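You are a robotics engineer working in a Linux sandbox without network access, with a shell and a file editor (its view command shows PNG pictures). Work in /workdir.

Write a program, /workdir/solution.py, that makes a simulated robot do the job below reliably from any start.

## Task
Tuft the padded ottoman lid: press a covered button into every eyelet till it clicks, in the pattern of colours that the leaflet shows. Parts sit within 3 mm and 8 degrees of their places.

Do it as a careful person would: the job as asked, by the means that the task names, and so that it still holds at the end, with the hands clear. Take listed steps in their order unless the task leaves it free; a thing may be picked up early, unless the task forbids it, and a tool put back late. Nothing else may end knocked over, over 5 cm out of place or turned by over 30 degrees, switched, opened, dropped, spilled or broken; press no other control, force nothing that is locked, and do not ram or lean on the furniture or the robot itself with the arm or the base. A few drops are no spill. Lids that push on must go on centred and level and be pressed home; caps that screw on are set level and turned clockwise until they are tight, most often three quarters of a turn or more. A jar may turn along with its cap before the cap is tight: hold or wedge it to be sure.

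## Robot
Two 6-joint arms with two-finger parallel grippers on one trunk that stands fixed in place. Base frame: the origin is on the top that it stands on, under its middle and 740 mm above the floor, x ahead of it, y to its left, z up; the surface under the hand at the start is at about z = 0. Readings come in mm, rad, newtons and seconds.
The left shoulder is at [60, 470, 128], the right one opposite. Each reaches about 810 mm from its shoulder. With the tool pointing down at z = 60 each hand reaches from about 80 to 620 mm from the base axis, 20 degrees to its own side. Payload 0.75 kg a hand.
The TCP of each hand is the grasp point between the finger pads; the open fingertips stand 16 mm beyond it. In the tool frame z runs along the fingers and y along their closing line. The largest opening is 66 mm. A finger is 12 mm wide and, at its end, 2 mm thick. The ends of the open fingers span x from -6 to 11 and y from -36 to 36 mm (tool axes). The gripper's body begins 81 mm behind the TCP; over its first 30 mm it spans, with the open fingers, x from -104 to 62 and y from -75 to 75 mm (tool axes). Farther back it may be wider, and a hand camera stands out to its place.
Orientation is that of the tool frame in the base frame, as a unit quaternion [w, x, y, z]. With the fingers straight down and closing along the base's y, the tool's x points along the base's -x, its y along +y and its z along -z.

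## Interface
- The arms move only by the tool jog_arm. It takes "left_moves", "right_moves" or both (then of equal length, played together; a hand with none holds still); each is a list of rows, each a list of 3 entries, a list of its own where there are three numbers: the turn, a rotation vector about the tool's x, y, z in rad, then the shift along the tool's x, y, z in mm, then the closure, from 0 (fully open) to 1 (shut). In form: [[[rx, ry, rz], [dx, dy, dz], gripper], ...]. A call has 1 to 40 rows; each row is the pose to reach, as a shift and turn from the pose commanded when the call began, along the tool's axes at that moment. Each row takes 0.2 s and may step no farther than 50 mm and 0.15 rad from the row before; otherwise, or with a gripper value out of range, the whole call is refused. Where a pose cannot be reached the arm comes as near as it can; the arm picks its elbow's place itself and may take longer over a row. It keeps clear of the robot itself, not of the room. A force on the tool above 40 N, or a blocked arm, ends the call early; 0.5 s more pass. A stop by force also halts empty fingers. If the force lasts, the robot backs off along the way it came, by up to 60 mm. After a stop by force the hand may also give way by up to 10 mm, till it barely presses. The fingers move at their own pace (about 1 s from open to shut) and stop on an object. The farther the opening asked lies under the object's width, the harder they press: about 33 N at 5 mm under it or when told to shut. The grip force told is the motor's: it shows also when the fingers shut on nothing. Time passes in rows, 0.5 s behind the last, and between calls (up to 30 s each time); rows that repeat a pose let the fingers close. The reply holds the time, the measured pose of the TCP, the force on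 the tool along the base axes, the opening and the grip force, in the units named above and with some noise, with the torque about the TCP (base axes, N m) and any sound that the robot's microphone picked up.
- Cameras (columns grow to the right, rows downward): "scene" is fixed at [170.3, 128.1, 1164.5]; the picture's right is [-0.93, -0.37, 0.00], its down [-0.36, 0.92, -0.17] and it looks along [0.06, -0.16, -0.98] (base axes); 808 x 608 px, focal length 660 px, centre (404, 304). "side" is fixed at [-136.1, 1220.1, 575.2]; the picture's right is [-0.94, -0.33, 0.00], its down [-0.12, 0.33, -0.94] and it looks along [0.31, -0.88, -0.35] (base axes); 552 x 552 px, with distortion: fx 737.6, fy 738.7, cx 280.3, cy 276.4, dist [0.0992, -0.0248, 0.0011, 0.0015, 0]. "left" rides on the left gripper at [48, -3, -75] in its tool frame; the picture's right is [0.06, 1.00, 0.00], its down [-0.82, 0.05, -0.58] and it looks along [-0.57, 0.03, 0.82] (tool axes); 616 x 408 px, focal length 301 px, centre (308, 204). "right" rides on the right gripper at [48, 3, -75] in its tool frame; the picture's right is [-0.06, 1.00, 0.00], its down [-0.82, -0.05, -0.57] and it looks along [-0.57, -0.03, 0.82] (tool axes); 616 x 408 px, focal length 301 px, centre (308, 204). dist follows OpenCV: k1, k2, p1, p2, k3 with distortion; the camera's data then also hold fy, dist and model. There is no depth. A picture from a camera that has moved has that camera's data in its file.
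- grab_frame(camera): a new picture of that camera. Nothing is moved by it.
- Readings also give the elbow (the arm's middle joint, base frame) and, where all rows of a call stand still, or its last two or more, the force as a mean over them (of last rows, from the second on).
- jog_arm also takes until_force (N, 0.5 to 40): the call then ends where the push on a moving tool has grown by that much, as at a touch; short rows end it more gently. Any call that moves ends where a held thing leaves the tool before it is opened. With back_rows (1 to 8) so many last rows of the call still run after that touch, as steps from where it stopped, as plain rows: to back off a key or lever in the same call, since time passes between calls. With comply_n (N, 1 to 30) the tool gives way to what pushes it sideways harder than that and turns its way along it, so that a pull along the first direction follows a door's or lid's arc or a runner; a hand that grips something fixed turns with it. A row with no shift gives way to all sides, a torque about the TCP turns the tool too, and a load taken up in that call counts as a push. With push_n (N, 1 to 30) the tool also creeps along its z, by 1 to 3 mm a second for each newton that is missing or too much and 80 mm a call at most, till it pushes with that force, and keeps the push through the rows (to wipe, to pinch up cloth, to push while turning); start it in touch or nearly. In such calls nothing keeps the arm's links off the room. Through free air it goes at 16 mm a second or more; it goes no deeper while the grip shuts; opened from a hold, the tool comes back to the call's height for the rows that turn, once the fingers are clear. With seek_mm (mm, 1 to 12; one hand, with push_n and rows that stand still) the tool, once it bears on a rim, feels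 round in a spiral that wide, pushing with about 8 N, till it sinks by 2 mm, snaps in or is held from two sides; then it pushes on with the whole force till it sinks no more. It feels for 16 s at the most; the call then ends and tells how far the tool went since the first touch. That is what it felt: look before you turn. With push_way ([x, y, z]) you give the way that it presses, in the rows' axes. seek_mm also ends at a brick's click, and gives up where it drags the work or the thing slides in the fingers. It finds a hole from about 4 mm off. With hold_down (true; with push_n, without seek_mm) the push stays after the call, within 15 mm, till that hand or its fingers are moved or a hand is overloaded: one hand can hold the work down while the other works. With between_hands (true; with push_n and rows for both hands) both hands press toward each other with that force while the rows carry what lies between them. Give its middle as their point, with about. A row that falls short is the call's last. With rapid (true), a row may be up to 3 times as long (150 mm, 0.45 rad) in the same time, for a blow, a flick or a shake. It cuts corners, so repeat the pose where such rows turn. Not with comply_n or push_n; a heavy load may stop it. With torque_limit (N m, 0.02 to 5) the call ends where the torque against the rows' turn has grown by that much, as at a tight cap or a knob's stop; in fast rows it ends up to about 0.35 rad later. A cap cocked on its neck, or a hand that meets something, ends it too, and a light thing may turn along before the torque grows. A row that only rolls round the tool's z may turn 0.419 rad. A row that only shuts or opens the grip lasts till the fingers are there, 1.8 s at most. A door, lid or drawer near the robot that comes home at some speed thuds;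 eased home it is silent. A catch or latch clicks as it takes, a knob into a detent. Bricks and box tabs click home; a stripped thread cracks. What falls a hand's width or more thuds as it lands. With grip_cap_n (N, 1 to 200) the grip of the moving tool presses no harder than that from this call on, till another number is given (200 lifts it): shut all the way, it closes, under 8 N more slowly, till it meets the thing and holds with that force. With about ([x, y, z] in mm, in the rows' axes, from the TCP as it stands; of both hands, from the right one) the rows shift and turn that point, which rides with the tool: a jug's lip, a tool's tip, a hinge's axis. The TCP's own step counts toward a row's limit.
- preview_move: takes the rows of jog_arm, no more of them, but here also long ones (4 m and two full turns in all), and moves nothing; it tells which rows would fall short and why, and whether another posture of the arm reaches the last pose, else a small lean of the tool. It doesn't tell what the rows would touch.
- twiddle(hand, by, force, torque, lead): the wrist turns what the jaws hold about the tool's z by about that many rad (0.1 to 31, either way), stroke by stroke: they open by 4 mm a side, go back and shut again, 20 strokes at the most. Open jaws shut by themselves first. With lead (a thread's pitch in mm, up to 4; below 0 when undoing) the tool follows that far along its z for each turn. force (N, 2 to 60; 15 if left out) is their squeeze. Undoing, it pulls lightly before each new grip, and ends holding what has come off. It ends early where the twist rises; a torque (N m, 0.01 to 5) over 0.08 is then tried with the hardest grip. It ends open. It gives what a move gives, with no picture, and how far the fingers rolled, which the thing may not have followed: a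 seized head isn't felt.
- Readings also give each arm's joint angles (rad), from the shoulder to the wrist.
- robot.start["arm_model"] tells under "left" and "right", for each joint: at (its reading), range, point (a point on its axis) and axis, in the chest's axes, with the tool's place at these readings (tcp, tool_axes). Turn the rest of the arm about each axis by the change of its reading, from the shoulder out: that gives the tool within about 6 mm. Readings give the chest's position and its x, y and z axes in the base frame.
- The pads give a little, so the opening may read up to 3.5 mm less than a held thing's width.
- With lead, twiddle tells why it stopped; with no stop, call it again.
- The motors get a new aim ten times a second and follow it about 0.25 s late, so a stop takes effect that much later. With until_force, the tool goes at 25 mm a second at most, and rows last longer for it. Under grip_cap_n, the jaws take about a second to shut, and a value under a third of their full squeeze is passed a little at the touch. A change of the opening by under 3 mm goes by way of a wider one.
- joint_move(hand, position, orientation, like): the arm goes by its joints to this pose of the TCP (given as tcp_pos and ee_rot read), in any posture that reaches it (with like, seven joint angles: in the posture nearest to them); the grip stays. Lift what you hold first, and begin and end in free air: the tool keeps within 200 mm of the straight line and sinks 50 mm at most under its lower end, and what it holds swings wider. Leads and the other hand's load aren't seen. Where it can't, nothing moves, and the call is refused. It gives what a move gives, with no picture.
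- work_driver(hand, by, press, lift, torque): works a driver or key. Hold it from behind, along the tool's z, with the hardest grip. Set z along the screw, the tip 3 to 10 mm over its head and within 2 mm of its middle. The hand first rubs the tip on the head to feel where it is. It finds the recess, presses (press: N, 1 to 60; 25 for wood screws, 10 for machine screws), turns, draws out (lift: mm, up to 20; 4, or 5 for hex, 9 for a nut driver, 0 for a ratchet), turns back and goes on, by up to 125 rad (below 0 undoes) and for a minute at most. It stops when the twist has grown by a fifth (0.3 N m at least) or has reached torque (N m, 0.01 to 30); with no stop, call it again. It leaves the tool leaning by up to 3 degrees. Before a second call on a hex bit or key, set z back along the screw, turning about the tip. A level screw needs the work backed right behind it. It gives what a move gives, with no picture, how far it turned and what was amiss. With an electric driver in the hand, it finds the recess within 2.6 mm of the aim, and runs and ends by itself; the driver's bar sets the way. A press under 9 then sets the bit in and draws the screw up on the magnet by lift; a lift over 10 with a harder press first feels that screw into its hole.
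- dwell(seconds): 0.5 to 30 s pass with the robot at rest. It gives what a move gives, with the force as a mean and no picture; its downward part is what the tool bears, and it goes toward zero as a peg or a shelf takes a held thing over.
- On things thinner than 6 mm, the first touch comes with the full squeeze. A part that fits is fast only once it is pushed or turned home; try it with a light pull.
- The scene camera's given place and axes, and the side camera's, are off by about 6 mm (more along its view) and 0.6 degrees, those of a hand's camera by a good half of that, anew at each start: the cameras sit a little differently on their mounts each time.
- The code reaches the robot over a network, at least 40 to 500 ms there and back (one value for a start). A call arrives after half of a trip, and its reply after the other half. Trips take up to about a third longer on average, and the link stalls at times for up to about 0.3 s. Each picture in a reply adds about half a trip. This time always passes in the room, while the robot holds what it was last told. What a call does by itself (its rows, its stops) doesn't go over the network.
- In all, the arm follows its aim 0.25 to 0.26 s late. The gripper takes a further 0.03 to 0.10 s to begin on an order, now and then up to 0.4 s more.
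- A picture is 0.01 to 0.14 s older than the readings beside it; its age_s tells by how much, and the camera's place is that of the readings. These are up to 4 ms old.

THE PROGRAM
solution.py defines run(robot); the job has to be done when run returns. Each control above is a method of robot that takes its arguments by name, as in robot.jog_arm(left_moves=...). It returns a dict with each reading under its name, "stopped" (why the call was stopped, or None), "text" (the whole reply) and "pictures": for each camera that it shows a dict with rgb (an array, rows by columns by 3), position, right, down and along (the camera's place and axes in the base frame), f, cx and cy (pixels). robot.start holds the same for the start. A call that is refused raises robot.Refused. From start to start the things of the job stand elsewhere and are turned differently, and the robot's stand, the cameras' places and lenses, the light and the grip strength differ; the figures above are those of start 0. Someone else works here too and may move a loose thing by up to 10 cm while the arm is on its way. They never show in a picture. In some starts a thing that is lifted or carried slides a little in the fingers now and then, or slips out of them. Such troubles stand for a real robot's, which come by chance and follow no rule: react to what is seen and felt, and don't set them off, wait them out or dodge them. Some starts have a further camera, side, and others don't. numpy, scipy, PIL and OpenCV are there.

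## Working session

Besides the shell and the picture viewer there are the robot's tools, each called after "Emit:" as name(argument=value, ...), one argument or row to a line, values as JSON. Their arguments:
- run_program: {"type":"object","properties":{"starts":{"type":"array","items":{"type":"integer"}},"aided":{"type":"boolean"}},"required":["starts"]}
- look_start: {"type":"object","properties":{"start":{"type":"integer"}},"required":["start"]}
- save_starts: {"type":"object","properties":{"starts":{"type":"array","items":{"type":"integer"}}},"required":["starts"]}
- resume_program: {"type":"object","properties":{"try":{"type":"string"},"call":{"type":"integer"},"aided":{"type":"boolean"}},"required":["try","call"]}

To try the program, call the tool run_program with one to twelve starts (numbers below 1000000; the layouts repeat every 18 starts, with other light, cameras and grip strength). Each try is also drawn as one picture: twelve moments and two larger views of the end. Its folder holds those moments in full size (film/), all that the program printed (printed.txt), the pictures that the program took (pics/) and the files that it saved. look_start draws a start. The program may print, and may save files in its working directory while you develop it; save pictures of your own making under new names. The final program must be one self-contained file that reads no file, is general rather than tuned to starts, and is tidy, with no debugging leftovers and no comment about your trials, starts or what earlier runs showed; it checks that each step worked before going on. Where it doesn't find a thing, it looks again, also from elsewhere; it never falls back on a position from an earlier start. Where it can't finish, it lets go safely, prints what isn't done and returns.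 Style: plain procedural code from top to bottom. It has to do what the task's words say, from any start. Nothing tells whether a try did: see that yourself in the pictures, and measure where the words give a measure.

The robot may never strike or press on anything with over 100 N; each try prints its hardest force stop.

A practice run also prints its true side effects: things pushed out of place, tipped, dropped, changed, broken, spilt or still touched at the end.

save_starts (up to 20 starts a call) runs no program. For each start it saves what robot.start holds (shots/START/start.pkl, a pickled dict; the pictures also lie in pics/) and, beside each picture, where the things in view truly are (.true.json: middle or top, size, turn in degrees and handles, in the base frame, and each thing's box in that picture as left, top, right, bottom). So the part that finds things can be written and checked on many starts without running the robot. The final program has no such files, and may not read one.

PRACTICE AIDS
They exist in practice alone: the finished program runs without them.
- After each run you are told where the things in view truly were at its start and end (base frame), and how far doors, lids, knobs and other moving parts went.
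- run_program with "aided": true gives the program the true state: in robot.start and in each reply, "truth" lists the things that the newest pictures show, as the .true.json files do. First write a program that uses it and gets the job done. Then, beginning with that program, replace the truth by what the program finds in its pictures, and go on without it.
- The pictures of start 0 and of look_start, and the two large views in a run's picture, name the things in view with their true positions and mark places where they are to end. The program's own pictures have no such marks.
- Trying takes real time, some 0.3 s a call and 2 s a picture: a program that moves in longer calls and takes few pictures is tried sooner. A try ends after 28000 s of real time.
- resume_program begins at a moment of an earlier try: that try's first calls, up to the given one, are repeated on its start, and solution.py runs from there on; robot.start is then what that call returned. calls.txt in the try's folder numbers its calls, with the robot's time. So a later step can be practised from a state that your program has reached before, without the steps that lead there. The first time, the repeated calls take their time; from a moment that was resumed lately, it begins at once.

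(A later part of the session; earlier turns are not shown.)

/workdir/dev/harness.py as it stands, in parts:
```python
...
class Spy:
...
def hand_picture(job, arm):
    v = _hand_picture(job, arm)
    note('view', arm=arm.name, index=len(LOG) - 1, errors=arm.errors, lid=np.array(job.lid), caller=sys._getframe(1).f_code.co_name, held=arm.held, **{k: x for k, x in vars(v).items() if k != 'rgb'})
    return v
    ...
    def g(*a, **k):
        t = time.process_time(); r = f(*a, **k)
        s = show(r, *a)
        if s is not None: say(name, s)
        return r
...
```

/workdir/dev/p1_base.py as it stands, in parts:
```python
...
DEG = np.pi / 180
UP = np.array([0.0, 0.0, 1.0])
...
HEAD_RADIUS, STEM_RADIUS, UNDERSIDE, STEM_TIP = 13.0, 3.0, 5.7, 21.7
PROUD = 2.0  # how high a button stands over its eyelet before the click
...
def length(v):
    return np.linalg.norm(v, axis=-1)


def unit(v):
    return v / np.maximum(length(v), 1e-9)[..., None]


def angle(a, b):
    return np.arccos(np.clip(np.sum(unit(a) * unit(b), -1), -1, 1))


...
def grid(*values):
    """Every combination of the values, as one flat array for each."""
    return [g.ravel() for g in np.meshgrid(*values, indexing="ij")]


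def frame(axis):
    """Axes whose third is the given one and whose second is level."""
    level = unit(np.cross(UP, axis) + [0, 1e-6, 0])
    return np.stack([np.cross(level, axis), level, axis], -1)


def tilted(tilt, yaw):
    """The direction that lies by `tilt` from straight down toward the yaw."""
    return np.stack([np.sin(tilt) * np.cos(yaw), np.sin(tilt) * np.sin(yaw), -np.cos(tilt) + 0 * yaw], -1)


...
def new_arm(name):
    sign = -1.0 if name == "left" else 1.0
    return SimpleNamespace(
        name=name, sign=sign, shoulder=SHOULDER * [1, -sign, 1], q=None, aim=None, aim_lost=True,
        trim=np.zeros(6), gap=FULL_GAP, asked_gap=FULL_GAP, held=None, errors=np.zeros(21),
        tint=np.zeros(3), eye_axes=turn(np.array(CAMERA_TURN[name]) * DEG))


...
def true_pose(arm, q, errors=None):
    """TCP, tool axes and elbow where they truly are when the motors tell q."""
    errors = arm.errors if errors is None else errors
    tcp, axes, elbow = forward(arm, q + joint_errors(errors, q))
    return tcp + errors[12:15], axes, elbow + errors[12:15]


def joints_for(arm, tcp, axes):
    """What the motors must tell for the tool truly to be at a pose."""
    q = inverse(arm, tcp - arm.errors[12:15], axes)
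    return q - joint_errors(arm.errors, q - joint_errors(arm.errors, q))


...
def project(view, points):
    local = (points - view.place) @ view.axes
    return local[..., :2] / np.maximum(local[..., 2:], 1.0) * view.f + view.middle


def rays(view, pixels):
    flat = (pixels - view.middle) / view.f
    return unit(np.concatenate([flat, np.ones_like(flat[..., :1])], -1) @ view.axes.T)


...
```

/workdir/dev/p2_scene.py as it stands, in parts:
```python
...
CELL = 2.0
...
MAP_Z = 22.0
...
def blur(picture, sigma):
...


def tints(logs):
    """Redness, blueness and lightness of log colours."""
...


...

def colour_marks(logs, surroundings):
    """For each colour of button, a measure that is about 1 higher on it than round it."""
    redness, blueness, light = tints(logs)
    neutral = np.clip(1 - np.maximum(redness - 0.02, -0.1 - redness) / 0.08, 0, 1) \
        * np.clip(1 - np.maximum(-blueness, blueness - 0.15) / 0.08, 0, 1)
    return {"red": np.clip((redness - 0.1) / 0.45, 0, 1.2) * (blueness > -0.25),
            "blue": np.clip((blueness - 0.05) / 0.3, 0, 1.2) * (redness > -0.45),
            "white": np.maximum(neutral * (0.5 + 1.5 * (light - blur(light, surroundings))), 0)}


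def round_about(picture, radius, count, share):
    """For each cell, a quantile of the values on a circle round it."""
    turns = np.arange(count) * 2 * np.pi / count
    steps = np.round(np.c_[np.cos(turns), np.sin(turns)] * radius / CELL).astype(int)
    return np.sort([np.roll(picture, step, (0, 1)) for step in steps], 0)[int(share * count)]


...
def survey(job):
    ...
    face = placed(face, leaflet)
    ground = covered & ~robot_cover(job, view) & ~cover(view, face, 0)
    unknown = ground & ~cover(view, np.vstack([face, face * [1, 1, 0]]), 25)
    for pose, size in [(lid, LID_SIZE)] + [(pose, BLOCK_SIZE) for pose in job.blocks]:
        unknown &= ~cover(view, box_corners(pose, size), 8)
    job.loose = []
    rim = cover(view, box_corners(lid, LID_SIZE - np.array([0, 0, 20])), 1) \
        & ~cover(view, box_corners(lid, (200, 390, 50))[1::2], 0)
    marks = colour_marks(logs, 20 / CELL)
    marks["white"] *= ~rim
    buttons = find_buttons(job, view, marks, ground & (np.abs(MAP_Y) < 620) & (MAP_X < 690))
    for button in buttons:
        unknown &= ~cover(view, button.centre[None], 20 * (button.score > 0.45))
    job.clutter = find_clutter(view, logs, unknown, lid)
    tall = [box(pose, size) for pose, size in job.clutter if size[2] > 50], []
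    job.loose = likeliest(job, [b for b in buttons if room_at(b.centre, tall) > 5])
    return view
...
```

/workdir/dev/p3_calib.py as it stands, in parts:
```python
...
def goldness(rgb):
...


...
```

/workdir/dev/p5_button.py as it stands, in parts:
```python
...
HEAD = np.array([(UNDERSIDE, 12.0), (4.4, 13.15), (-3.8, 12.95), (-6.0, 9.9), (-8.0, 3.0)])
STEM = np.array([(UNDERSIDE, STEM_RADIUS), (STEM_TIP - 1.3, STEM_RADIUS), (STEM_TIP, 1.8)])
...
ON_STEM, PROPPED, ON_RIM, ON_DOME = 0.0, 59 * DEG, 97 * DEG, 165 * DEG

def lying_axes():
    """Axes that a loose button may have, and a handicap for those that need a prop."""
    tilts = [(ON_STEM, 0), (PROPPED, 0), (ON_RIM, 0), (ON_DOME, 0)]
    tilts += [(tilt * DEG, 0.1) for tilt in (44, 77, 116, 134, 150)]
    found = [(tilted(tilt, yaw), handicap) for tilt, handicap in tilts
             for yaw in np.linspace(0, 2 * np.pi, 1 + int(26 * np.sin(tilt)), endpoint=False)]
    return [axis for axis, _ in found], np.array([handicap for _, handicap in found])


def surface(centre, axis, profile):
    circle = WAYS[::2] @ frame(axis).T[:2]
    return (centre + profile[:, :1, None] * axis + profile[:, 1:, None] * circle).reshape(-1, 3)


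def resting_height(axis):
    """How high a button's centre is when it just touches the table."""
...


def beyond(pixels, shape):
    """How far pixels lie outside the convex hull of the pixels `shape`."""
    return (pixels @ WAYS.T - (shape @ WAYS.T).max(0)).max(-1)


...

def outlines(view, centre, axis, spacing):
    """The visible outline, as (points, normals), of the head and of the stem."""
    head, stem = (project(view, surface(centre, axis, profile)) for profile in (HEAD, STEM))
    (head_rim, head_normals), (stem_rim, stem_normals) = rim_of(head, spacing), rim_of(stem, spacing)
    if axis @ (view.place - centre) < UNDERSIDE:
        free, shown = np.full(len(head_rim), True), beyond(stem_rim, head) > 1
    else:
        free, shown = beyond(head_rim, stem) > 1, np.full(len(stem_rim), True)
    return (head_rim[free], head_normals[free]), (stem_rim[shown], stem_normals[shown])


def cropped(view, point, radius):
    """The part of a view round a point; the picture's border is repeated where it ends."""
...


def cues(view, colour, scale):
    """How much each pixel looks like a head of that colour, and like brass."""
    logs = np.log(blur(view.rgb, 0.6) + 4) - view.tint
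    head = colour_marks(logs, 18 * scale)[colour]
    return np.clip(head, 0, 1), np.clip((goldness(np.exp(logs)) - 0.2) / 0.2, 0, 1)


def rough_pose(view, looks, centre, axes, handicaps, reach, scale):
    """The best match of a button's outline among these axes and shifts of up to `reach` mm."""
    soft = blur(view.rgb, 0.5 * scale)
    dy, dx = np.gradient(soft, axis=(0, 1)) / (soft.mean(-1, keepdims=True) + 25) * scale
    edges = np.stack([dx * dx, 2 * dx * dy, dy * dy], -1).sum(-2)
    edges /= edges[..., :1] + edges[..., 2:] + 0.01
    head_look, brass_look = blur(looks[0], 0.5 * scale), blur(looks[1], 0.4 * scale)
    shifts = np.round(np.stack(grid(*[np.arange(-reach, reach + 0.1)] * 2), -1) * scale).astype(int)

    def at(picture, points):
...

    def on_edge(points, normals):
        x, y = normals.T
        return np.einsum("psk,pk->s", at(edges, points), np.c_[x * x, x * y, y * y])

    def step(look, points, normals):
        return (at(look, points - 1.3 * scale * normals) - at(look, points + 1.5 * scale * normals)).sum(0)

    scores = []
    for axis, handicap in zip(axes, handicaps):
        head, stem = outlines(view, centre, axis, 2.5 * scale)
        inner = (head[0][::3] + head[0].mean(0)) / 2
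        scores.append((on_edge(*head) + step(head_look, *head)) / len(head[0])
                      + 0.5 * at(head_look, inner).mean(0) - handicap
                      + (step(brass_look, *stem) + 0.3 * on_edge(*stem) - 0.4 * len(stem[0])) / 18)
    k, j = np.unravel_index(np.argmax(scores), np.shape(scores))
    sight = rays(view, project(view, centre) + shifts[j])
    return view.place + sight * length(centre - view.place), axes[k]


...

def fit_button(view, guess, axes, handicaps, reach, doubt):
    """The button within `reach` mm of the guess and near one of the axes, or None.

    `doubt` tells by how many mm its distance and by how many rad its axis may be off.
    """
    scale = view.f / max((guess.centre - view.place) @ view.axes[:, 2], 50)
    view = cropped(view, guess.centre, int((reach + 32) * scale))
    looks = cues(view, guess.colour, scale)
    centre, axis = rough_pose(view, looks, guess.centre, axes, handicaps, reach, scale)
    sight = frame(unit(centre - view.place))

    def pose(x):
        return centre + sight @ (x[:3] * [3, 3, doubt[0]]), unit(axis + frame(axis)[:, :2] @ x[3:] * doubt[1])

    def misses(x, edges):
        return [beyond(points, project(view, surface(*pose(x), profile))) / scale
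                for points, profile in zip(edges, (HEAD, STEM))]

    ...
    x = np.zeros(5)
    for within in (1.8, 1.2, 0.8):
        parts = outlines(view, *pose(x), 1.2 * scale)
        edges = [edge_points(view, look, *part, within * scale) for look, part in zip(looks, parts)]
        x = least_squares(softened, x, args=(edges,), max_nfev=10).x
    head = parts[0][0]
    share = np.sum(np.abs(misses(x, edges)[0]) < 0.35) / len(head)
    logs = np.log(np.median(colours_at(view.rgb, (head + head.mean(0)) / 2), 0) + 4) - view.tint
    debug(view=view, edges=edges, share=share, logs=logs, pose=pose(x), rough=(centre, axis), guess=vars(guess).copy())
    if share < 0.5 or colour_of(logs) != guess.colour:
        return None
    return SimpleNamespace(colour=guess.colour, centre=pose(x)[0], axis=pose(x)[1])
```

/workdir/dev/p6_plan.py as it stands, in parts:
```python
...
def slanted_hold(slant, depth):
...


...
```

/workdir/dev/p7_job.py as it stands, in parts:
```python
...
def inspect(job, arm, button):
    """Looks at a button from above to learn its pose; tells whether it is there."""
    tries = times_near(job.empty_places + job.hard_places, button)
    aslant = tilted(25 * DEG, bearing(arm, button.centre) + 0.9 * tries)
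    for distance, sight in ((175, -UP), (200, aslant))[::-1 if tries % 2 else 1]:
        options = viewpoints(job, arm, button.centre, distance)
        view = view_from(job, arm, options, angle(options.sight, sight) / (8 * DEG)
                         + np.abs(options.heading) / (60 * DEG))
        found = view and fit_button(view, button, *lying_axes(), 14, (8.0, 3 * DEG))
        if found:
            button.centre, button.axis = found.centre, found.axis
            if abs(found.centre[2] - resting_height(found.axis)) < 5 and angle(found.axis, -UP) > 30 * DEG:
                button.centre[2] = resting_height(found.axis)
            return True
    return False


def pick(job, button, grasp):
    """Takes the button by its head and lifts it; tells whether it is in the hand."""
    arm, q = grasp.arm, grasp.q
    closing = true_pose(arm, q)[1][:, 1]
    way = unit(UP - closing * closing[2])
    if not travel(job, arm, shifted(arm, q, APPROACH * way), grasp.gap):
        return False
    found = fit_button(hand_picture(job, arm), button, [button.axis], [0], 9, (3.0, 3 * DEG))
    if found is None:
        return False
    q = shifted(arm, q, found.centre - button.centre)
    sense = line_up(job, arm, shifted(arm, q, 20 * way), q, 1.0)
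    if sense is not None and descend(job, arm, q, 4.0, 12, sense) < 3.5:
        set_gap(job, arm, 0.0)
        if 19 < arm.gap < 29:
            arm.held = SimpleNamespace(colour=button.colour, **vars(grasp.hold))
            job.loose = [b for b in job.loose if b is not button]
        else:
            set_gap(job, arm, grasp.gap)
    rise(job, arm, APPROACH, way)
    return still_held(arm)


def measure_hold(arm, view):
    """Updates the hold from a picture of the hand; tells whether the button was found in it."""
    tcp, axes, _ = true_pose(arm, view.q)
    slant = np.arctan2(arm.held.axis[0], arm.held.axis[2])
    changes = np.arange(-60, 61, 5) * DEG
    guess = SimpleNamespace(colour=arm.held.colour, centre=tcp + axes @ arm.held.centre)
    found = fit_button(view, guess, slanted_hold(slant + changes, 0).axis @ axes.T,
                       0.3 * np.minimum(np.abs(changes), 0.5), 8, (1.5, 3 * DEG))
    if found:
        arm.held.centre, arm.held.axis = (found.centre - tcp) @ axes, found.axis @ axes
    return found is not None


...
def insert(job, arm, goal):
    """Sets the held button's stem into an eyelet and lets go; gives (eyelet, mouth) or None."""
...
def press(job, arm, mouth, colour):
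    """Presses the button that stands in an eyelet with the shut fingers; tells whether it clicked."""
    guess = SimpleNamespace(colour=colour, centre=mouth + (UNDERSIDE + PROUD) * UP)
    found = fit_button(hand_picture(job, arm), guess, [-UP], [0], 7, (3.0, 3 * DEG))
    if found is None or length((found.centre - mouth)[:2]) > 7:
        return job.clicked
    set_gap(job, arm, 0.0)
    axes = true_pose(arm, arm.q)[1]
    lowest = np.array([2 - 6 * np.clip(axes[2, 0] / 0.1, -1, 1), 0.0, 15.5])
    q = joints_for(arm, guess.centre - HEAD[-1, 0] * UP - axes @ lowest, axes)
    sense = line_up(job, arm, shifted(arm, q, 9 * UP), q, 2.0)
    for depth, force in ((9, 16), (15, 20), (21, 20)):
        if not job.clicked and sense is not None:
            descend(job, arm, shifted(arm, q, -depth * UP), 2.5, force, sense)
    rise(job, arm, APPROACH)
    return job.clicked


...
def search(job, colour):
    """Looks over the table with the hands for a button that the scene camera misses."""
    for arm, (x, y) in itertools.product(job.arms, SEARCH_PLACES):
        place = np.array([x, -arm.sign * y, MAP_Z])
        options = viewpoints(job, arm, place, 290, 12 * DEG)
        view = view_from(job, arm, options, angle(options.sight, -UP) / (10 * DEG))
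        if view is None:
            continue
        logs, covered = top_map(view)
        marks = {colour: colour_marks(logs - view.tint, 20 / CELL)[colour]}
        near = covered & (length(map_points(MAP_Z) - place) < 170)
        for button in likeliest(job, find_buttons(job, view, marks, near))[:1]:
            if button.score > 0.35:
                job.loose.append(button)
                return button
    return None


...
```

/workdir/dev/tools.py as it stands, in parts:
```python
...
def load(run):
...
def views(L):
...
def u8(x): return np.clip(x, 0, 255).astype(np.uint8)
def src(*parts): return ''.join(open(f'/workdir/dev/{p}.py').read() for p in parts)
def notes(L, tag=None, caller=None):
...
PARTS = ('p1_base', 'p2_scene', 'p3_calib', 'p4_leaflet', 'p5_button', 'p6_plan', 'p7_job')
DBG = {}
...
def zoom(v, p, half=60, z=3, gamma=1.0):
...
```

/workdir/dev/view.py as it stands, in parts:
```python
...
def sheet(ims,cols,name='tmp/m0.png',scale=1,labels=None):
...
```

View /workdir/tmp/m0.png

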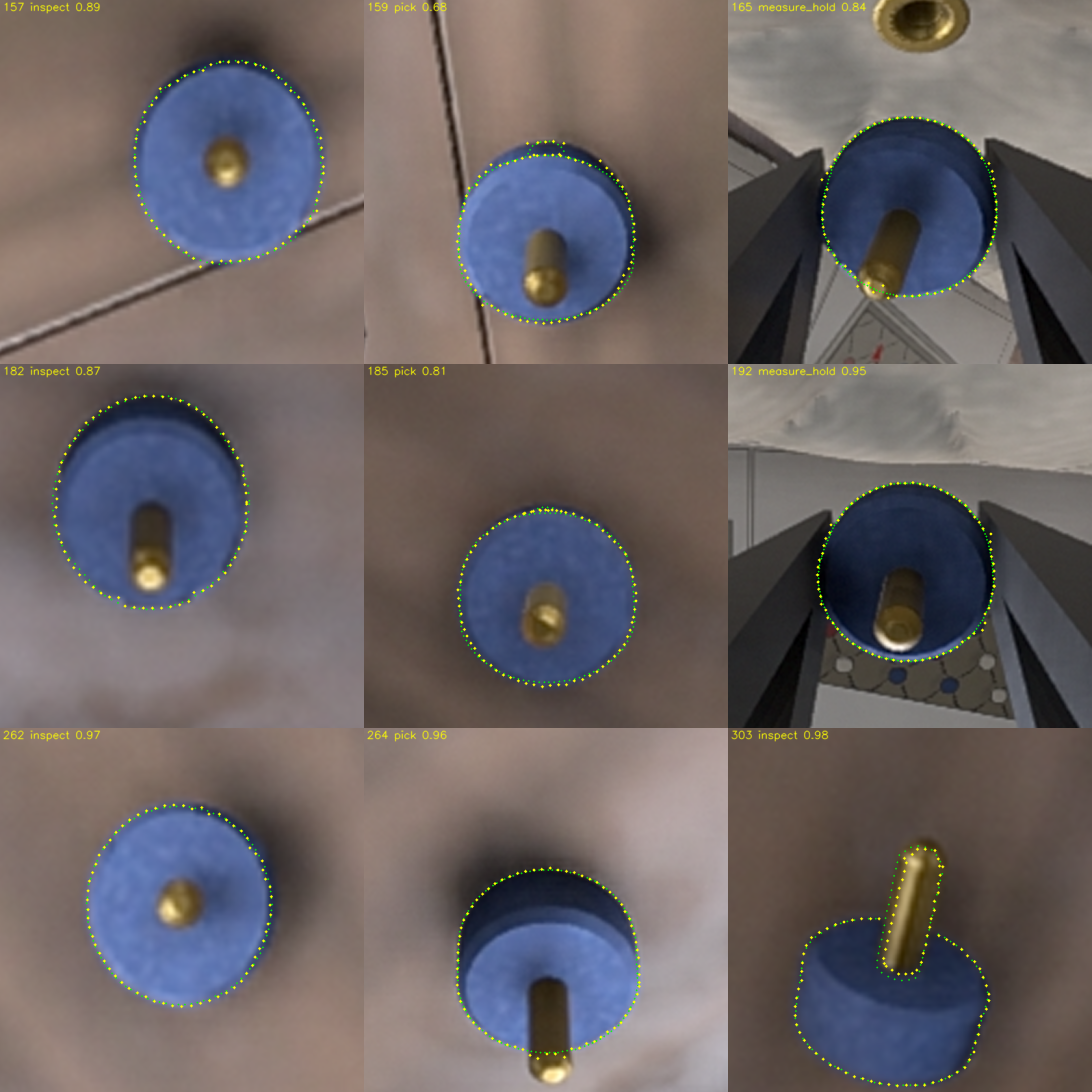

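```bash
cd /workdir && cat > tmp/mkbench.py <<'E'
# builds the benchmark of fits from logged runs
import sys; sys.path.insert(0,'/workdir/dev')
from tools import *
exec(src(*PARTS))
import os
out=[]
for run in sys.argv[1:]:
    L=load(run); V=views(L); n=0
    for f in notes(L,'fit_button'):
        v=[v for v in V if v.at<f.at][-1]; c,ax=f.pose
        T=[t for t in L[v.index][1].get('truth',[]) if t['name']=='covered button']
        if not T: continue
        t=min(T,key=lambda t:length(c-t['centre']))
        if length(c-t['centre'])>30: continue
        a=new_arm(v.arm); a.errors=v.errors
        view=SimpleNamespace(rgb=v.rgb.astype(np.uint8),f=v.f,middle=v.middle,place=v.place,axes=v.axes,tint=v.tint,q=v.q)
        out.append(SimpleNamespace(run=run,n=f.n,caller=f.caller,view=view,guess=SimpleNamespace(**f.guess),held=v.held,tool=true_pose(a,v.q),true=np.array(t['centre']),tilt=t['tilt'],old=(c,ax),share=f.share)); n+=1
    print(run,n)
pickle.dump(out,open('tmp/bench.pkl','wb'))
E
python3 tmp/mkbench.py 011_start1 011_start13 010_start3 009_start0
cat > tmp/cue.py <<'E'
import sys; sys.path.insert(0,'/workdir/dev')
from tools import *
exec(src(*PARTS))
B=pickle.load(open('tmp/bench.pkl','rb'))
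want=[('011_start1',n) for n in (182,192,392,518,485,609,662,51)]+[('011_start13',48),('011_start13',56)]
extra=[b for b in B if b.run in('010_start3','009_start0')][::9][:6]
ims=[]
for b in [b for b in B if (b.run,b.n) in want]+extra:
    v=SimpleNamespace(**vars(b.view)); v.rgb=v.rgb.astype(np.float32)
    s=v.f/((b.old[0]-v.place)@v.axes[:,2]); v=cropped(v,b.old[0],int(32*s))
    logs=np.log(blur(v.rgb,0.6)+4)-v.tint
    red,blue,light=tints(logs)
    looks=cues(v,b.guess.colour,s)
    new=np.clip((-blue-0.3)/0.3,0,1)
    row=[v.rgb]+[255*np.dstack([x]*3) for x in (looks[0],looks[1],new)]
    ims.append(np.hstack([cv2.resize(u8(x),(170,170)) for x in row]))
while len(ims)%2: ims.append(ims[-1]*0)
cv2.imwrite('tmp/m0.png',np.vstack([np.hstack(ims[k:k+2]) for k in range(0,len(ims),2)])[...,::-1])
E
python3 tmp/cue.py
```

```text
011_start1 141
011_start13 6
010_start3 26
009_start0 0
```

View /workdir/tmp/m0.png

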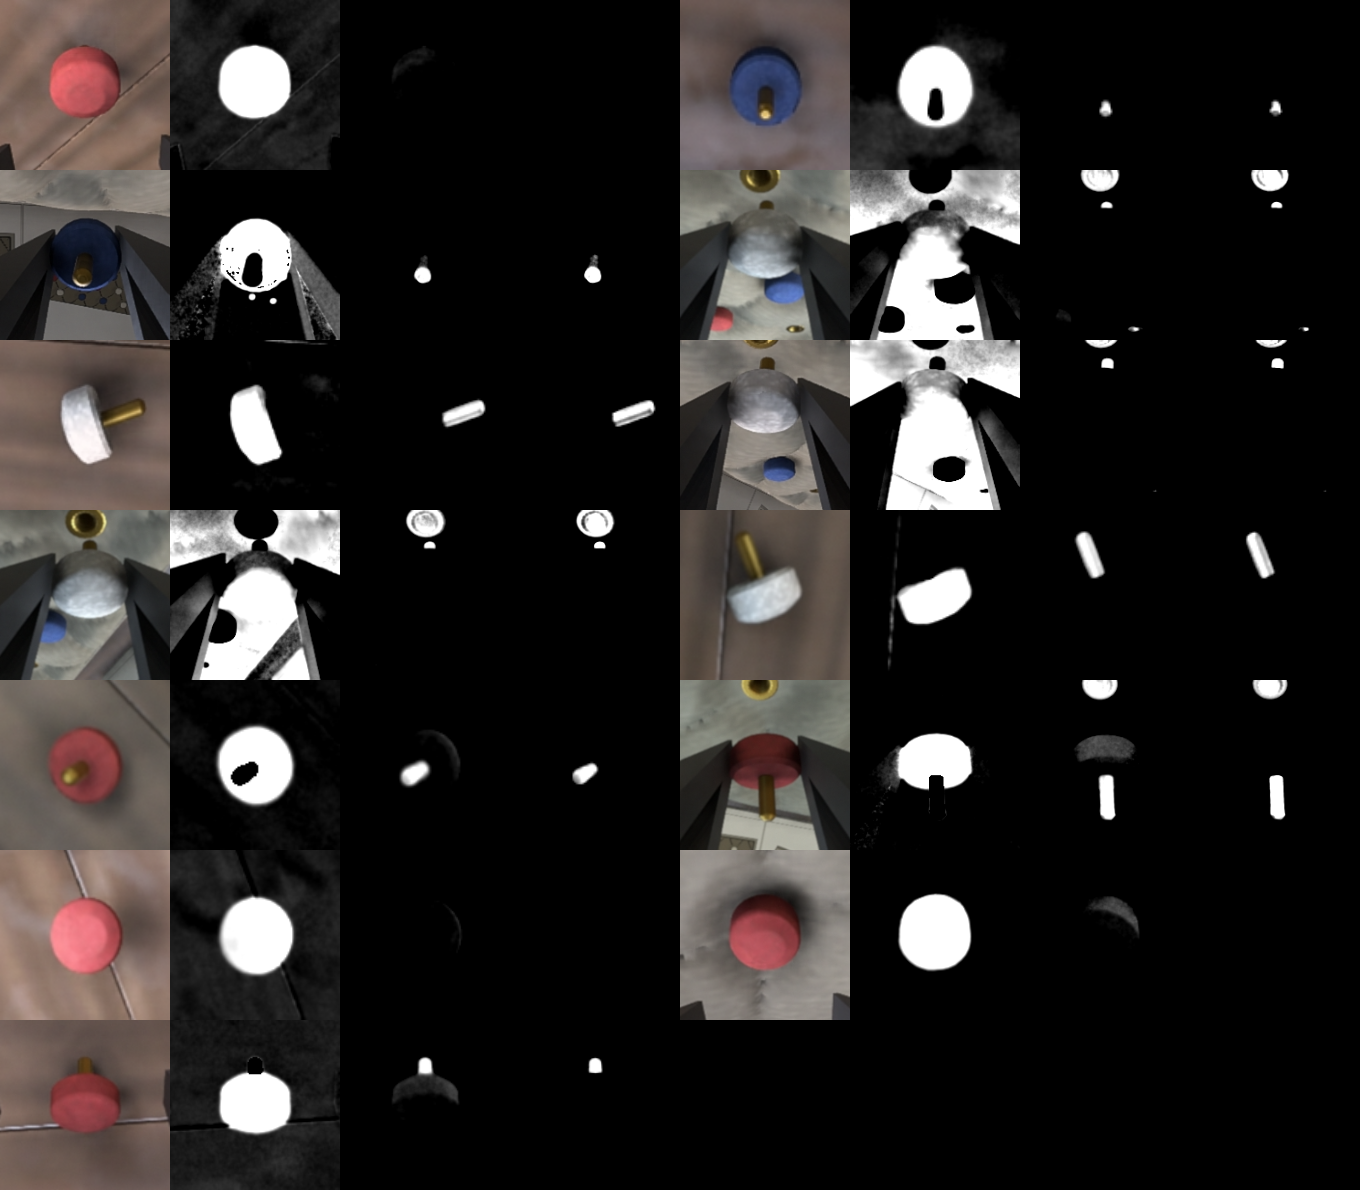

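```bash
cd /workdir && python3 - <<'E'
import re
p='dev/p5_button.py'; s=open(p).read()
s=s.replace('''    tilts = [(ON_STEM, 0), (PROPPED, 0), (ON_RIM, 0), (ON_DOME, 0)]
''','''    tilts = [(ON_STEM, 0), (PROPPED, 0), (ON_RIM, 0), (ON_DOME, 0), (np.pi, 0)]
''')
s=s.replace('''def outlines(view, centre, axis, spacing):''','''def faces(view, centre, axis):
    """Whether the camera sees the side of the head that bears the stem."""
    return axis @ (view.place - centre) > UNDERSIDE


def areas(view, centre, axis, spacing):
    """Evenly spaced pixels well inside what is visible of the head and of the stem."""
    head, stem = (project(view, surface(centre, axis, profile)) for profile in (HEAD, STEM))
    pixels = project(view, centre) + spacing * np.stack(grid(*[np.arange(-16, 17)] * 2), -1)
    off_head, off_stem = beyond(pixels, head) / spacing, beyond(pixels, stem) / spacing
    if faces(view, centre, axis):
        return pixels[(off_head < -1) & (off_stem > 0.5)], pixels[off_stem < 0]
    return pixels[off_head < -0.5], pixels[(off_stem < 0) & (off_head > 0)]


def outlines(view, centre, axis, spacing):''')
s=s.replace('''    if axis @ (view.place - centre) < UNDERSIDE:
        free, shown = np.full(len(head_rim), True), beyond(stem_rim, head) > 1
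    else:
        free, shown = beyond(head_rim, stem) > 1, np.full(len(stem_rim), True)
''','''    if faces(view, centre, axis):
        free, shown = beyond(head_rim, stem) > 1, np.full(len(stem_rim), True)
    else:
        free, shown = np.full(len(head_rim), True), beyond(stem_rim, head) > 1
''')
s=s.replace('''    head = colour_marks(logs, 18 * scale)[colour]
    return np.clip(head, 0, 1), np.clip((goldness(np.exp(logs)) - 0.2) / 0.2, 0, 1)
''','''    head = greyness(logs) if colour == "white" else colour_marks(logs)[colour]
    return np.clip(head, 0, 1), np.clip((-tints(logs)[1] - 0.3) / 0.3, 0, 1)
''')
s=s.replace("def cues(view, colour, scale):","def cues(view, colour):").replace("cues(view, guess.colour, scale)","cues(view, guess.colour)")
s=s.replace('''        inner = (head[0][::3] + head[0].mean(0)) / 2
        scores.append((on_edge(*head) + step(head_look, *head)) / len(head[0])
                      + 0.5 * at(head_look, inner).mean(0) - handicap
                      + (step(brass_look, *stem) + 0.3 * on_edge(*stem) - 0.4 * len(stem[0])) / 18)
''','''        in_head, in_stem = areas(view, centre, axis, 1.6 * scale)
        scores.append((on_edge(*head) + step(head_look, *head)) / len(head[0]) - handicap
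                      + (step(brass_look, *stem) + 0.3 * on_edge(*stem) - 0.4 * len(stem[0])) / 18
                      + at(0.5 * head_look - 8 * brass_look, in_head).mean(0)
                      + at(brass_look - 0.5 * head_look - 0.2, in_stem).sum(0) / 30)
''')
open(p,'w').write(s)
p='dev/p2_scene.py'; s=open(p).read()
old=s[s.index('def colour_marks'):s.index('def round_about')]
new='''def greyness(logs):
    redness, blueness, _ = tints(logs)
    return np.clip(1 - np.maximum(redness - 0.02, -0.1 - redness) / 0.08, 0, 1) \\
        * np.clip(1 - np.maximum(-blueness, blueness - 0.15) / 0.08, 0, 1)


def colour_marks(logs):
    """For each colour of button, a measure that is about 1 higher on it than round it."""
    redness, blueness, light = tints(logs)
    return {"red": np.clip((redness - 0.1) / 0.45, 0, 1.2) * (blueness > -0.25),
            "blue": np.clip((blueness - 0.05) / 0.3, 0, 1.2) * (redness > -0.45),
            "white": np.maximum(greyness(logs) * (0.5 + 1.5 * (light - blur(light, 20 / CELL))), 0)}


'''
s=s.replace(old,new).replace("colour_marks(logs, 20 / CELL)","colour_marks(logs)")
open(p,'w').write(s)
p='dev/p7_job.py'; s=open(p).read()
s=s.replace("colour_marks(logs - view.tint, 20 / CELL)","colour_marks(logs - view.tint)")
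open(p,'w').write(s)
E
cat > tmp/bench.py <<'E'
import sys; sys.path.insert(0,'/workdir/dev')
from tools import *
from multiprocessing import Pool
cv2.setNumThreads(1)
exec(src(*PARTS))
B=pickle.load(open('tmp/bench.pkl','rb'))
mode=sys.argv[1]
def one(job):
    k,kind=job; b=B[k]; v=SimpleNamespace(**vars(b.view)); v.rgb=v.rgb.astype(np.float32); g=b.guess
    t=time.time()
    if kind=='inspect':
        if b.caller!='inspect': g=SimpleNamespace(colour=g.colour,centre=np.r_[g.centre[:2]+[4,-5],22.0])
        r=fit_button(v,g,*lying_axes(),14,(8.0,3*DEG))
    elif kind=='pick': r=fit_button(v,g,[g.axis],[0],9,(3.0,3*DEG))
    elif kind=='press': r=fit_button(v,g,[-UP],[0],7,(3.0,3*DEG))
    else:
        a=new_arm('left'); a.held=SimpleNamespace(**vars(b.held)); v.q=None
        globals()['true_pose']=lambda *x:b.tool
        r=measure_hold(a,v) or None
    c,ax=DBG['pose']
    return k,kind,r is not None,c,ax,DBG['share'],time.time()-t,SimpleNamespace(**DBG)
jobs=[]
for k,b in enumerate(B):
    if b.caller=='inspect' or (b.caller=='pick' and 'P' in mode): jobs.append((k,'inspect'))
    if b.caller=='pick' and abs(angle(b.guess.axis,-UP)/DEG-b.tilt)<12: jobs.append((k,'pick'))
    if b.caller=='press' and b.tilt<20: jobs.append((k,'press'))
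    if b.caller=='measure_hold' and b.tilt<100: jobs.append((k,'hold'))
jobs=[j for j in jobs if j[1][:2] in mode.split(',') and (len(sys.argv)<3 or B[j[0]].guess.colour in sys.argv[2:])]
R=Pool(2).map(one,jobs,4)
from collections import defaultdict
S=defaultdict(list); ims=[];lab=[]
off={run:np.median([b.old[0]+6.85*b.old[1]-b.true for b in B if b.run==run],0)*[1,1,0] for run in {b.run for b in B}}
for k,kind,ok,c,ax,share,t,f in R:
    b=B[k]; e=c+6.85*ax-b.true-off[b.run]; dt=angle(ax,-UP)/DEG-b.tilt
    bad=not ok or abs(dt)>5.5 or length(e[:2])>5 or abs(e[2])>8
    S[kind,b.guess.colour].append((bad,share,e[2],abs(dt),t))
    if bad:
        print(b.run,b.n,kind,b.guess.colour,ok,'%.2f'%share,e.round(1),'tilt',b.tilt,'%+.0f'%dt)
        v=f.view; s=v.f/length(c-v.place)
        im,dots=zoom(v,project(v,c+7*ax),int(28*s),150/int(28*s),0.8)
        for part in outlines(v,c,ax,1.5): dots(part[0],(0,255,0),0)
        for x in f.edges: dots(x,(255,255,0),1)
        ims.append(im); lab.append('%d %s %.2f'%(b.n,kind,share))
for k in sorted(S): a=np.array(S[k]); print(k,len(a),'bad',int(a[:,0].sum()),'share %.2f min %.2f dz %.1f+-%.1f dtilt %.1f t %.2f'%(a[:,1].mean(),a[:,1].min(),a[:,2].mean(),a[:,2].std(),a[:,3].mean(),a[:,4].mean()))
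if ims: sheet(ims[:16],4,'tmp/m0.png',1,lab[:16])
E
OMP_NUM_THREADS=1 OPENBLAS_NUM_THREADS=1 python3 tmp/bench.py in,pi,pr,ho,P
```

```text
011_start1 51 inspect red True 0.87 [-6.   6.2  2.5] tilt 0 +76
011_start1 75 inspect red True 0.72 [-1.5 -5.9 -3.2] tilt 0 +51
011_start1 99 inspect red True 0.80 [-1.5  5.3  2.3] tilt 0 +53
011_start1 136 inspect blue True 0.85 [ 7.5 -0.6 -1.5] tilt 0 +52
011_start1 182 inspect blue True 0.87 [  2.6   0.2 -11.5] tilt 180 -129
011_start1 203 inspect blue True 0.86 [  2.3   1.3 -14.3] tilt 180 -130
011_start1 206 inspect blue True 1.00 [-4.1 -2.6 -2.8] tilt 180 -8
011_start1 231 inspect blue True 0.90 [-8.2  6.6  1.9] tilt 0 +77
011_start1 262 inspect blue True 0.97 [ -1.3   0.3 -17.8] tilt 180 -179
011_start1 377 inspect blue True 1.00 [-3.7  0.1 -9.2] tilt 0 +2
011_start1 386 inspect white True 0.81 [ 1.2 -7.7  5.2] tilt 0 +62
011_start1 404 inspect white True 0.64 [  5.2 -11.    2.8] tilt 0 +89
011_start1 410 hold white False 0.49 [ 1.  -0.3 -0.3] tilt 6 -4
011_start1 464 inspect white True 0.77 [ -2.  -11.3   0.7] tilt 0 +92
011_start1 531 inspect white True 0.88 [-4.1  6.9  3.3] tilt 0 +77
011_start1 603 inspect white True 0.75 [-0.4 -7.3 -2.2] tilt 0 +54
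011_start1 609 hold white False 0.41 [-3.2  4.9 -3.8] tilt 2 +40
011_start1 751 pick white True 0.88 [-0.2  2.4 -1.2] tilt 97 -6
010_start3 59 inspect red True 0.69 [ 7.3 -3.9  0.8] tilt 0 +51
010_start3 181 inspect red True 0.81 [ 5.7 -7.8  2.8] tilt 0 +64
('hold', 'blue') 7 bad 0 share 0.96 min 0.86 dz -0.1+-1.3 dtilt 0.9 t 0.35
('hold', 'red') 21 bad 0 share 0.96 min 0.91 dz 1.1+-1.4 dtilt 0.8 t 0.29
('hold', 'white') 29 bad 2 share 0.83 min 0.41 dz -0.6+-1.5 dtilt 3.1 t 0.37
('inspect', 'blue') 33 bad 7 share 0.97 min 0.85 dz -4.1+-3.9 dtilt 18.2 t 1.21
('inspect', 'red') 17 bad 5 share 0.91 min 0.69 dz -0.8+-2.5 dtilt 17.8 t 1.16
('inspect', 'white') 39 bad 5 share 0.93 min 0.64 dz -0.7+-2.0 dtilt 10.8 t 1.18
('pick', 'blue') 7 bad 0 share 0.99 min 0.93 dz -1.7+-0.6 dtilt 1.2 t 0.24
('pick', 'red') 7 bad 0 share 0.96 min 0.88 dz -0.5+-2.3 dtilt 0.8 t 0.21
('pick', 'white') 18 bad 1 share 0.94 min 0.88 dz -1.2+-1.7 dtilt 1.4 t 0.23
('press', 'blue') 3 bad 0 share 1.00 min 0.99 dz -0.9+-0.3 dtilt 2.5 t 0.21
('press', 'red') 5 bad 0 share 0.99 min 0.97 dz -1.0+-1.8 dtilt 1.2 t 0.21
('press', 'white') 6 bad 0 share 0.86 min 0.76 dz -1.3+-1.0 dtilt 1.9 t 0.21
```

View /workdir/tmp/m0.png

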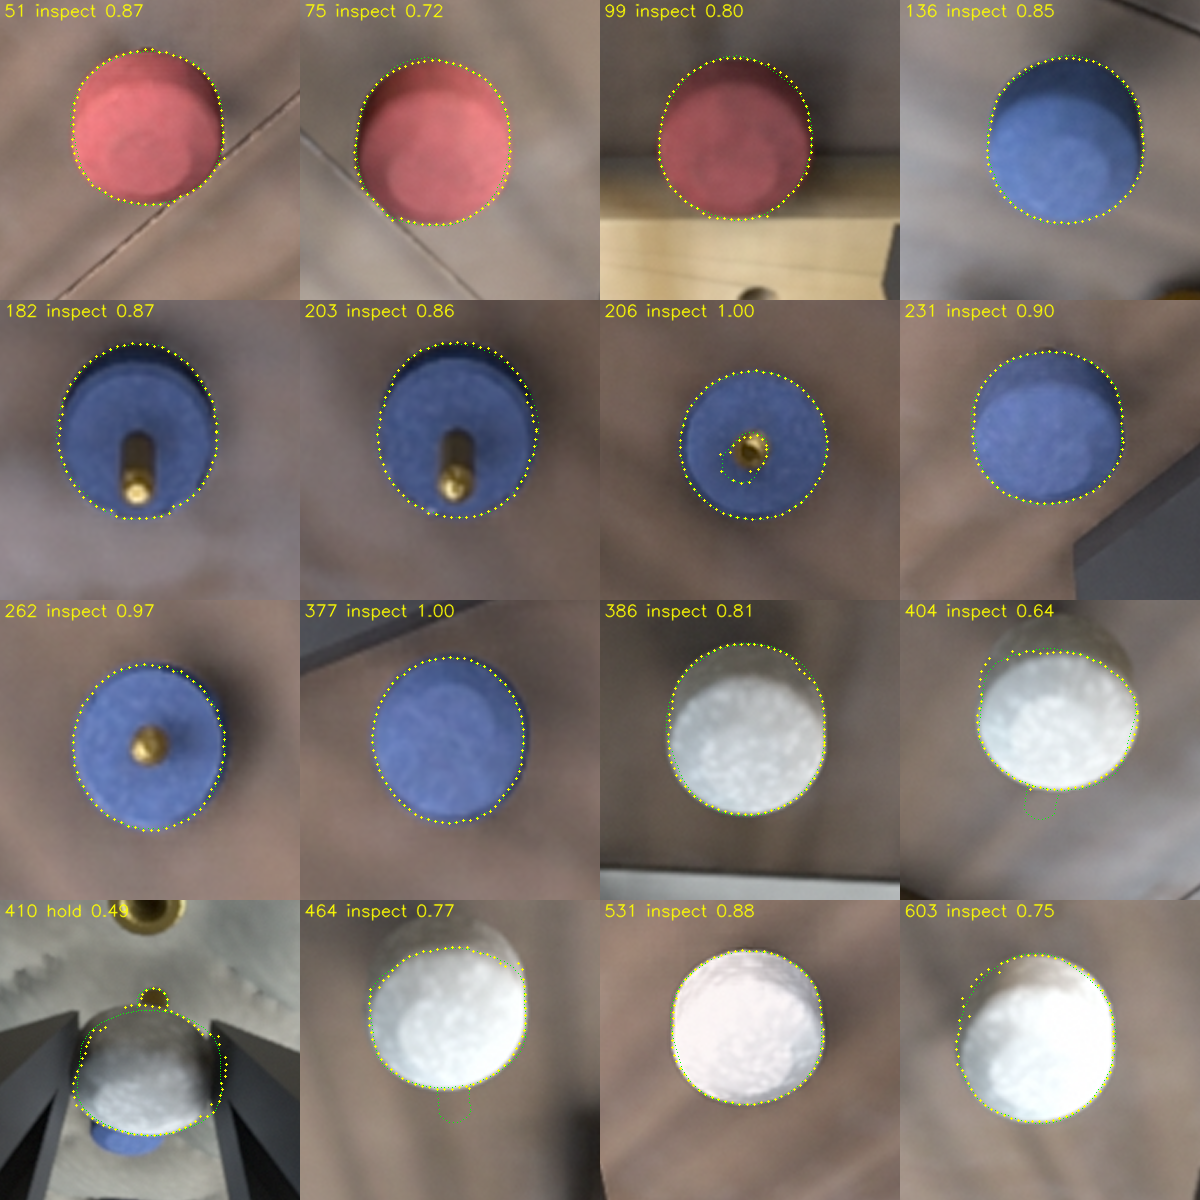

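```bash
cd /workdir && cat > tmp/dbg1.py <<'E'
import sys; sys.path.insert(0,'/workdir/dev')
from tools import *
s=src(*PARTS).replace('''    k, j = np.unravel_index(np.argmax(scores)''','''        j=np.argmax(scores[-1]); DBG.setdefault('terms',[]).append((scores[-1][j],angle(axis,-UP)/DEG,on_edge(*head)[j]/len(head[0]),step(head_look,*head)[j]/len(head[0]),(step(brass_look, *stem) + 0.3 * on_edge(*stem) - 0.4 * len(stem[0]))[j] / 18,at(0.5 * head_look, in_head).mean(0)[j],at(- 8 * brass_look, in_head).mean(0)[j],at(brass_look - 0.5 * head_look - 0.2, in_stem).sum(0)[j] / 30,len(in_stem),*shifts[j]/scale))
    k, j = np.unravel_index(np.argmax(scores)''')
exec(s)
B=pickle.load(open('tmp/bench.pkl','rb'))
for b in B:
    if b.run=='011_start1' and b.n in (262,182):
        v=SimpleNamespace(**vars(b.view)); v.rgb=v.rgb.astype(np.float32); DBG['terms']=[]
        fit_button(v,b.guess,*lying_axes(),14,(8.0,3*DEG)); T=np.array(DBG['terms'])
        print(b.n,b.guess.centre); print(T[np.argsort(-T[:,0])[:3]]); print(T[T[:,1]>179]); print(cues(DBG['view'],'blue')[1].sum()/(v.f/length(b.guess.centre-v.place))**2)
E
python3 tmp/dbg1.py
```

```text
182 [ 530. -406.   22.]
[[ 1.8  59.    0.76  0.79  0.    0.44 -0.18 -0.02  1.   -5.13 -7.05]
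 [ 1.78 59.    0.74  0.77  0.    0.44 -0.18  0.    0.   -5.13 -7.05]
 [ 1.75 59.    0.73  0.77  0.    0.44 -0.18 -0.02  1.   -5.13 -7.05]]
[[  1.57 180.     0.62   0.72  -0.07   0.49   0.    -0.19  28.    -5.13  -7.05]]
13.885381666086088
262 [ 176. -314.   22.]
[[  1.76   0.     0.62   0.85   0.     0.46  -0.17   0.     0.     1.08  -3.79]
 [  1.72 180.     0.49   0.74   0.05   0.49   0.    -0.06  16.     1.08  -3.79]
 [  1.59  44.     0.72   0.78  -0.05   0.45  -0.16  -0.06   5.     1.08  -4.88]]
[[  1.72 180.     0.49   0.74   0.05   0.49   0.    -0.06  16.     1.08  -3.79]]
31.016034948903087
```

```bash
cd /workdir && python3 - <<'E'
p='dev/p5_button.py'; s=open(p).read()
s=s.replace('''def rough_pose(view, looks, centre, axes, handicaps, reach, scale):
    """The best match of a button's outline among these axes and shifts of up to `reach` mm."""''','''def rough_pose(view, looks, poses, reach, scale):
    """The best match among the poses (centre, axis, handicap), shifted by up to `reach` mm."""''')
s=s.replace("for axis, handicap in zip(axes, handicaps):","for centre, axis, handicap in poses:")
s=s.replace("0.5 * head_look - 8 * brass_look","0.5 * head_look - 20 * brass_look")
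s=s.replace('''    sight = rays(view, project(view, centre) + shifts[j])
    return view.place + sight * length(centre - view.place), axes[k]
''','''    centre, axis, _ = poses[k]
    return view.place + rays(view, project(view, centre) + shifts[j]) * length(centre - view.place), axis
''')
s=s.replace('''def fit_button(view, guess, axes, handicaps, reach, doubt):
    """The button within `reach` mm of the guess and near one of the axes, or None.

    `doubt` tells by how many mm its distance and by how many rad its axis may be off.
    """
    scale = view.f / max((guess.centre - view.place) @ view.axes[:, 2], 50)
    view = cropped(view, guess.centre, int((reach + 32) * scale))
    looks = cues(view, guess.colour)
    centre, axis = rough_pose(view, looks, guess.centre, axes, handicaps, reach, scale)
''','''def fit_button(view, colour, poses, reach, doubt):
    """The button of this colour within `reach` mm of one of the poses, or None.

    `doubt` tells by how many mm its distance from the camera may be off.
    """
    middle = np.mean([centre for centre, _, _ in poses], 0)
    scale = view.f / max((middle - view.place) @ view.axes[:, 2], 50)
    view = cropped(view, middle, int((reach + 36) * scale))
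    looks = cues(view, colour)
    centre, axis = rough_pose(view, looks, poses, reach, scale)
''')
s=s.replace("[3, 3, doubt[0]]), unit(axis + frame(axis)[:, :2] @ x[3:] * doubt[1])","[3, 3, doubt]), unit(axis + frame(axis)[:, :2] @ x[3:] * 3 * DEG)")
s=s.replace("guess=vars(guess).copy())","colour=colour, poses=poses, reach=reach, doubt=doubt)").replace("!= guess.colour:","!= colour:").replace("SimpleNamespace(colour=guess.colour, centre=pose","SimpleNamespace(colour=colour, centre=pose")
old=s[s.index('def lying_axes'):s.index('def surface')]
s=s.replace(old,'')
s=s.replace('''def beyond(pixels''','''def lying_poses(eye, centre):
    """Poses that a loose button may have which a camera at `eye` shows at `centre`.

    Those that need a prop have a handicap. On the table, the tilt tells the height.
    """
    tilts = [(tilt, 0) for tilt in (ON_STEM, PROPPED, ON_RIM, ON_DOME, np.pi)]
    poses = []
    for tilt, handicap in tilts + [(tilt * DEG, 0.1) for tilt in (44, 77, 116, 134, 150)]:
        lower = (centre[2] - resting_height(tilted(tilt, 0.0))) * (centre[2] < MAP_Z + 3)
        poses += [(centre - lower * (eye - centre) / (eye - centre)[2], tilted(tilt, yaw), handicap)
                  for yaw in np.linspace(0, 2 * np.pi, 1 + int(26 * np.sin(tilt)), endpoint=False)]
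    return poses


def beyond(pixels''')
open(p,'w').write(s)
p='dev/p7_job.py'; s=open(p).read()
s=s.replace("fit_button(view, button, *lying_axes(), 14, (8.0, 3 * DEG))","fit_button(view, button.colour, lying_poses(job.scene[0], button.centre), 14, 6.0)")
s=s.replace("fit_button(hand_picture(job, arm), button, [button.axis], [0], 9, (3.0, 3 * DEG))","fit_button(hand_picture(job, arm), button.colour, [(button.centre, button.axis, 0)], 9, 3.0)")
s=s.replace('''    changes = np.arange(-60, 61, 5) * DEG
    guess = SimpleNamespace(colour=arm.held.colour, centre=tcp + axes @ arm.held.centre)
    found = fit_button(view, guess, slanted_hold(slant + changes, 0).axis @ axes.T,
                       0.3 * np.minimum(np.abs(changes), 0.5), 8, (1.5, 3 * DEG))
''','''    poses = [(tcp + axes @ arm.held.centre, axes @ slanted_hold(slant + change, 0).axis,
              0.3 * min(abs(change), 0.5)) for change in np.arange(-60, 61, 5) * DEG]
    found = fit_button(view, arm.held.colour, poses, 8, 1.5)
''')
s=s.replace('''    guess = SimpleNamespace(colour=colour, centre=mouth + (UNDERSIDE + PROUD) * UP)
    found = fit_button(hand_picture(job, arm), guess, [-UP], [0], 7, (3.0, 3 * DEG))
''','''    centre = mouth + (UNDERSIDE + PROUD) * UP
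    found = fit_button(hand_picture(job, arm), colour, [(centre, -UP, 0)], 7, 3.0)
''').replace("q = joints_for(arm, guess.centre - HEAD","q = joints_for(arm, centre - HEAD")
open(p,'w').write(s)
p='tmp/bench.py'; s=open(p).read()
s=s.replace("fit_button(v,g,*lying_axes(),14,(8.0,3*DEG))","fit_button(v,g.colour,lying_poses(np.array([170.,128,1164]),g.centre),14,6.0)").replace("fit_button(v,g,[g.axis],[0],9,(3.0,3*DEG))","fit_button(v,g.colour,[(g.centre,g.axis,0)],9,3.0)").replace("fit_button(v,g,[-UP],[0],7,(3.0,3*DEG))","fit_button(v,g.colour,[(g.centre,-UP,0)],7,3.0)")
open(p,'w').write(s)
E
OMP_NUM_THREADS=1 OPENBLAS_NUM_THREADS=1 python3 tmp/bench.py in,pi,pr,ho
```

```text
011_start1 262 inspect blue True 0.96 [-1.3  0.1 -8.1] tilt 180 -1
011_start1 377 inspect blue True 0.97 [-3.7  0.1 -9.5] tilt 0 +2
011_start1 410 hold white False 0.49 [ 1.  -0.3 -0.3] tilt 6 -4
011_start1 609 hold white False 0.41 [-3.2  4.9 -3.8] tilt 2 +40
011_start1 751 pick white True 0.88 [-0.2  2.4 -1.2] tilt 97 -6
('hold', 'blue') 7 bad 0 share 0.96 min 0.86 dz -0.1+-1.3 dtilt 0.9 t 0.38
('hold', 'red') 21 bad 0 share 0.96 min 0.91 dz 1.1+-1.4 dtilt 0.8 t 0.31
('hold', 'white') 29 bad 2 share 0.83 min 0.41 dz -0.6+-1.5 dtilt 3.1 t 0.32
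('inspect', 'blue') 22 bad 2 share 0.97 min 0.92 dz -4.4+-1.9 dtilt 0.7 t 1.12
('inspect', 'red') 9 bad 0 share 0.96 min 0.85 dz -2.2+-2.0 dtilt 0.6 t 0.88
('inspect', 'white') 21 bad 0 share 0.93 min 0.75 dz -1.3+-1.7 dtilt 1.6 t 1.06
('pick', 'blue') 7 bad 0 share 0.99 min 0.93 dz -1.7+-0.6 dtilt 1.2 t 0.21
('pick', 'red') 7 bad 0 share 0.96 min 0.88 dz -0.5+-2.3 dtilt 0.8 t 0.20
('pick', 'white') 18 bad 1 share 0.94 min 0.88 dz -1.2+-1.7 dtilt 1.4 t 0.20
('press', 'blue') 3 bad 0 share 1.00 min 0.99 dz -0.9+-0.3 dtilt 2.5 t 0.20
('press', 'red') 5 bad 0 share 0.99 min 0.97 dz -1.0+-1.8 dtilt 1.2 t 0.18
('press', 'white') 6 bad 0 share 0.86 min 0.76 dz -1.3+-1.0 dtilt 1.9 t 0.19
```

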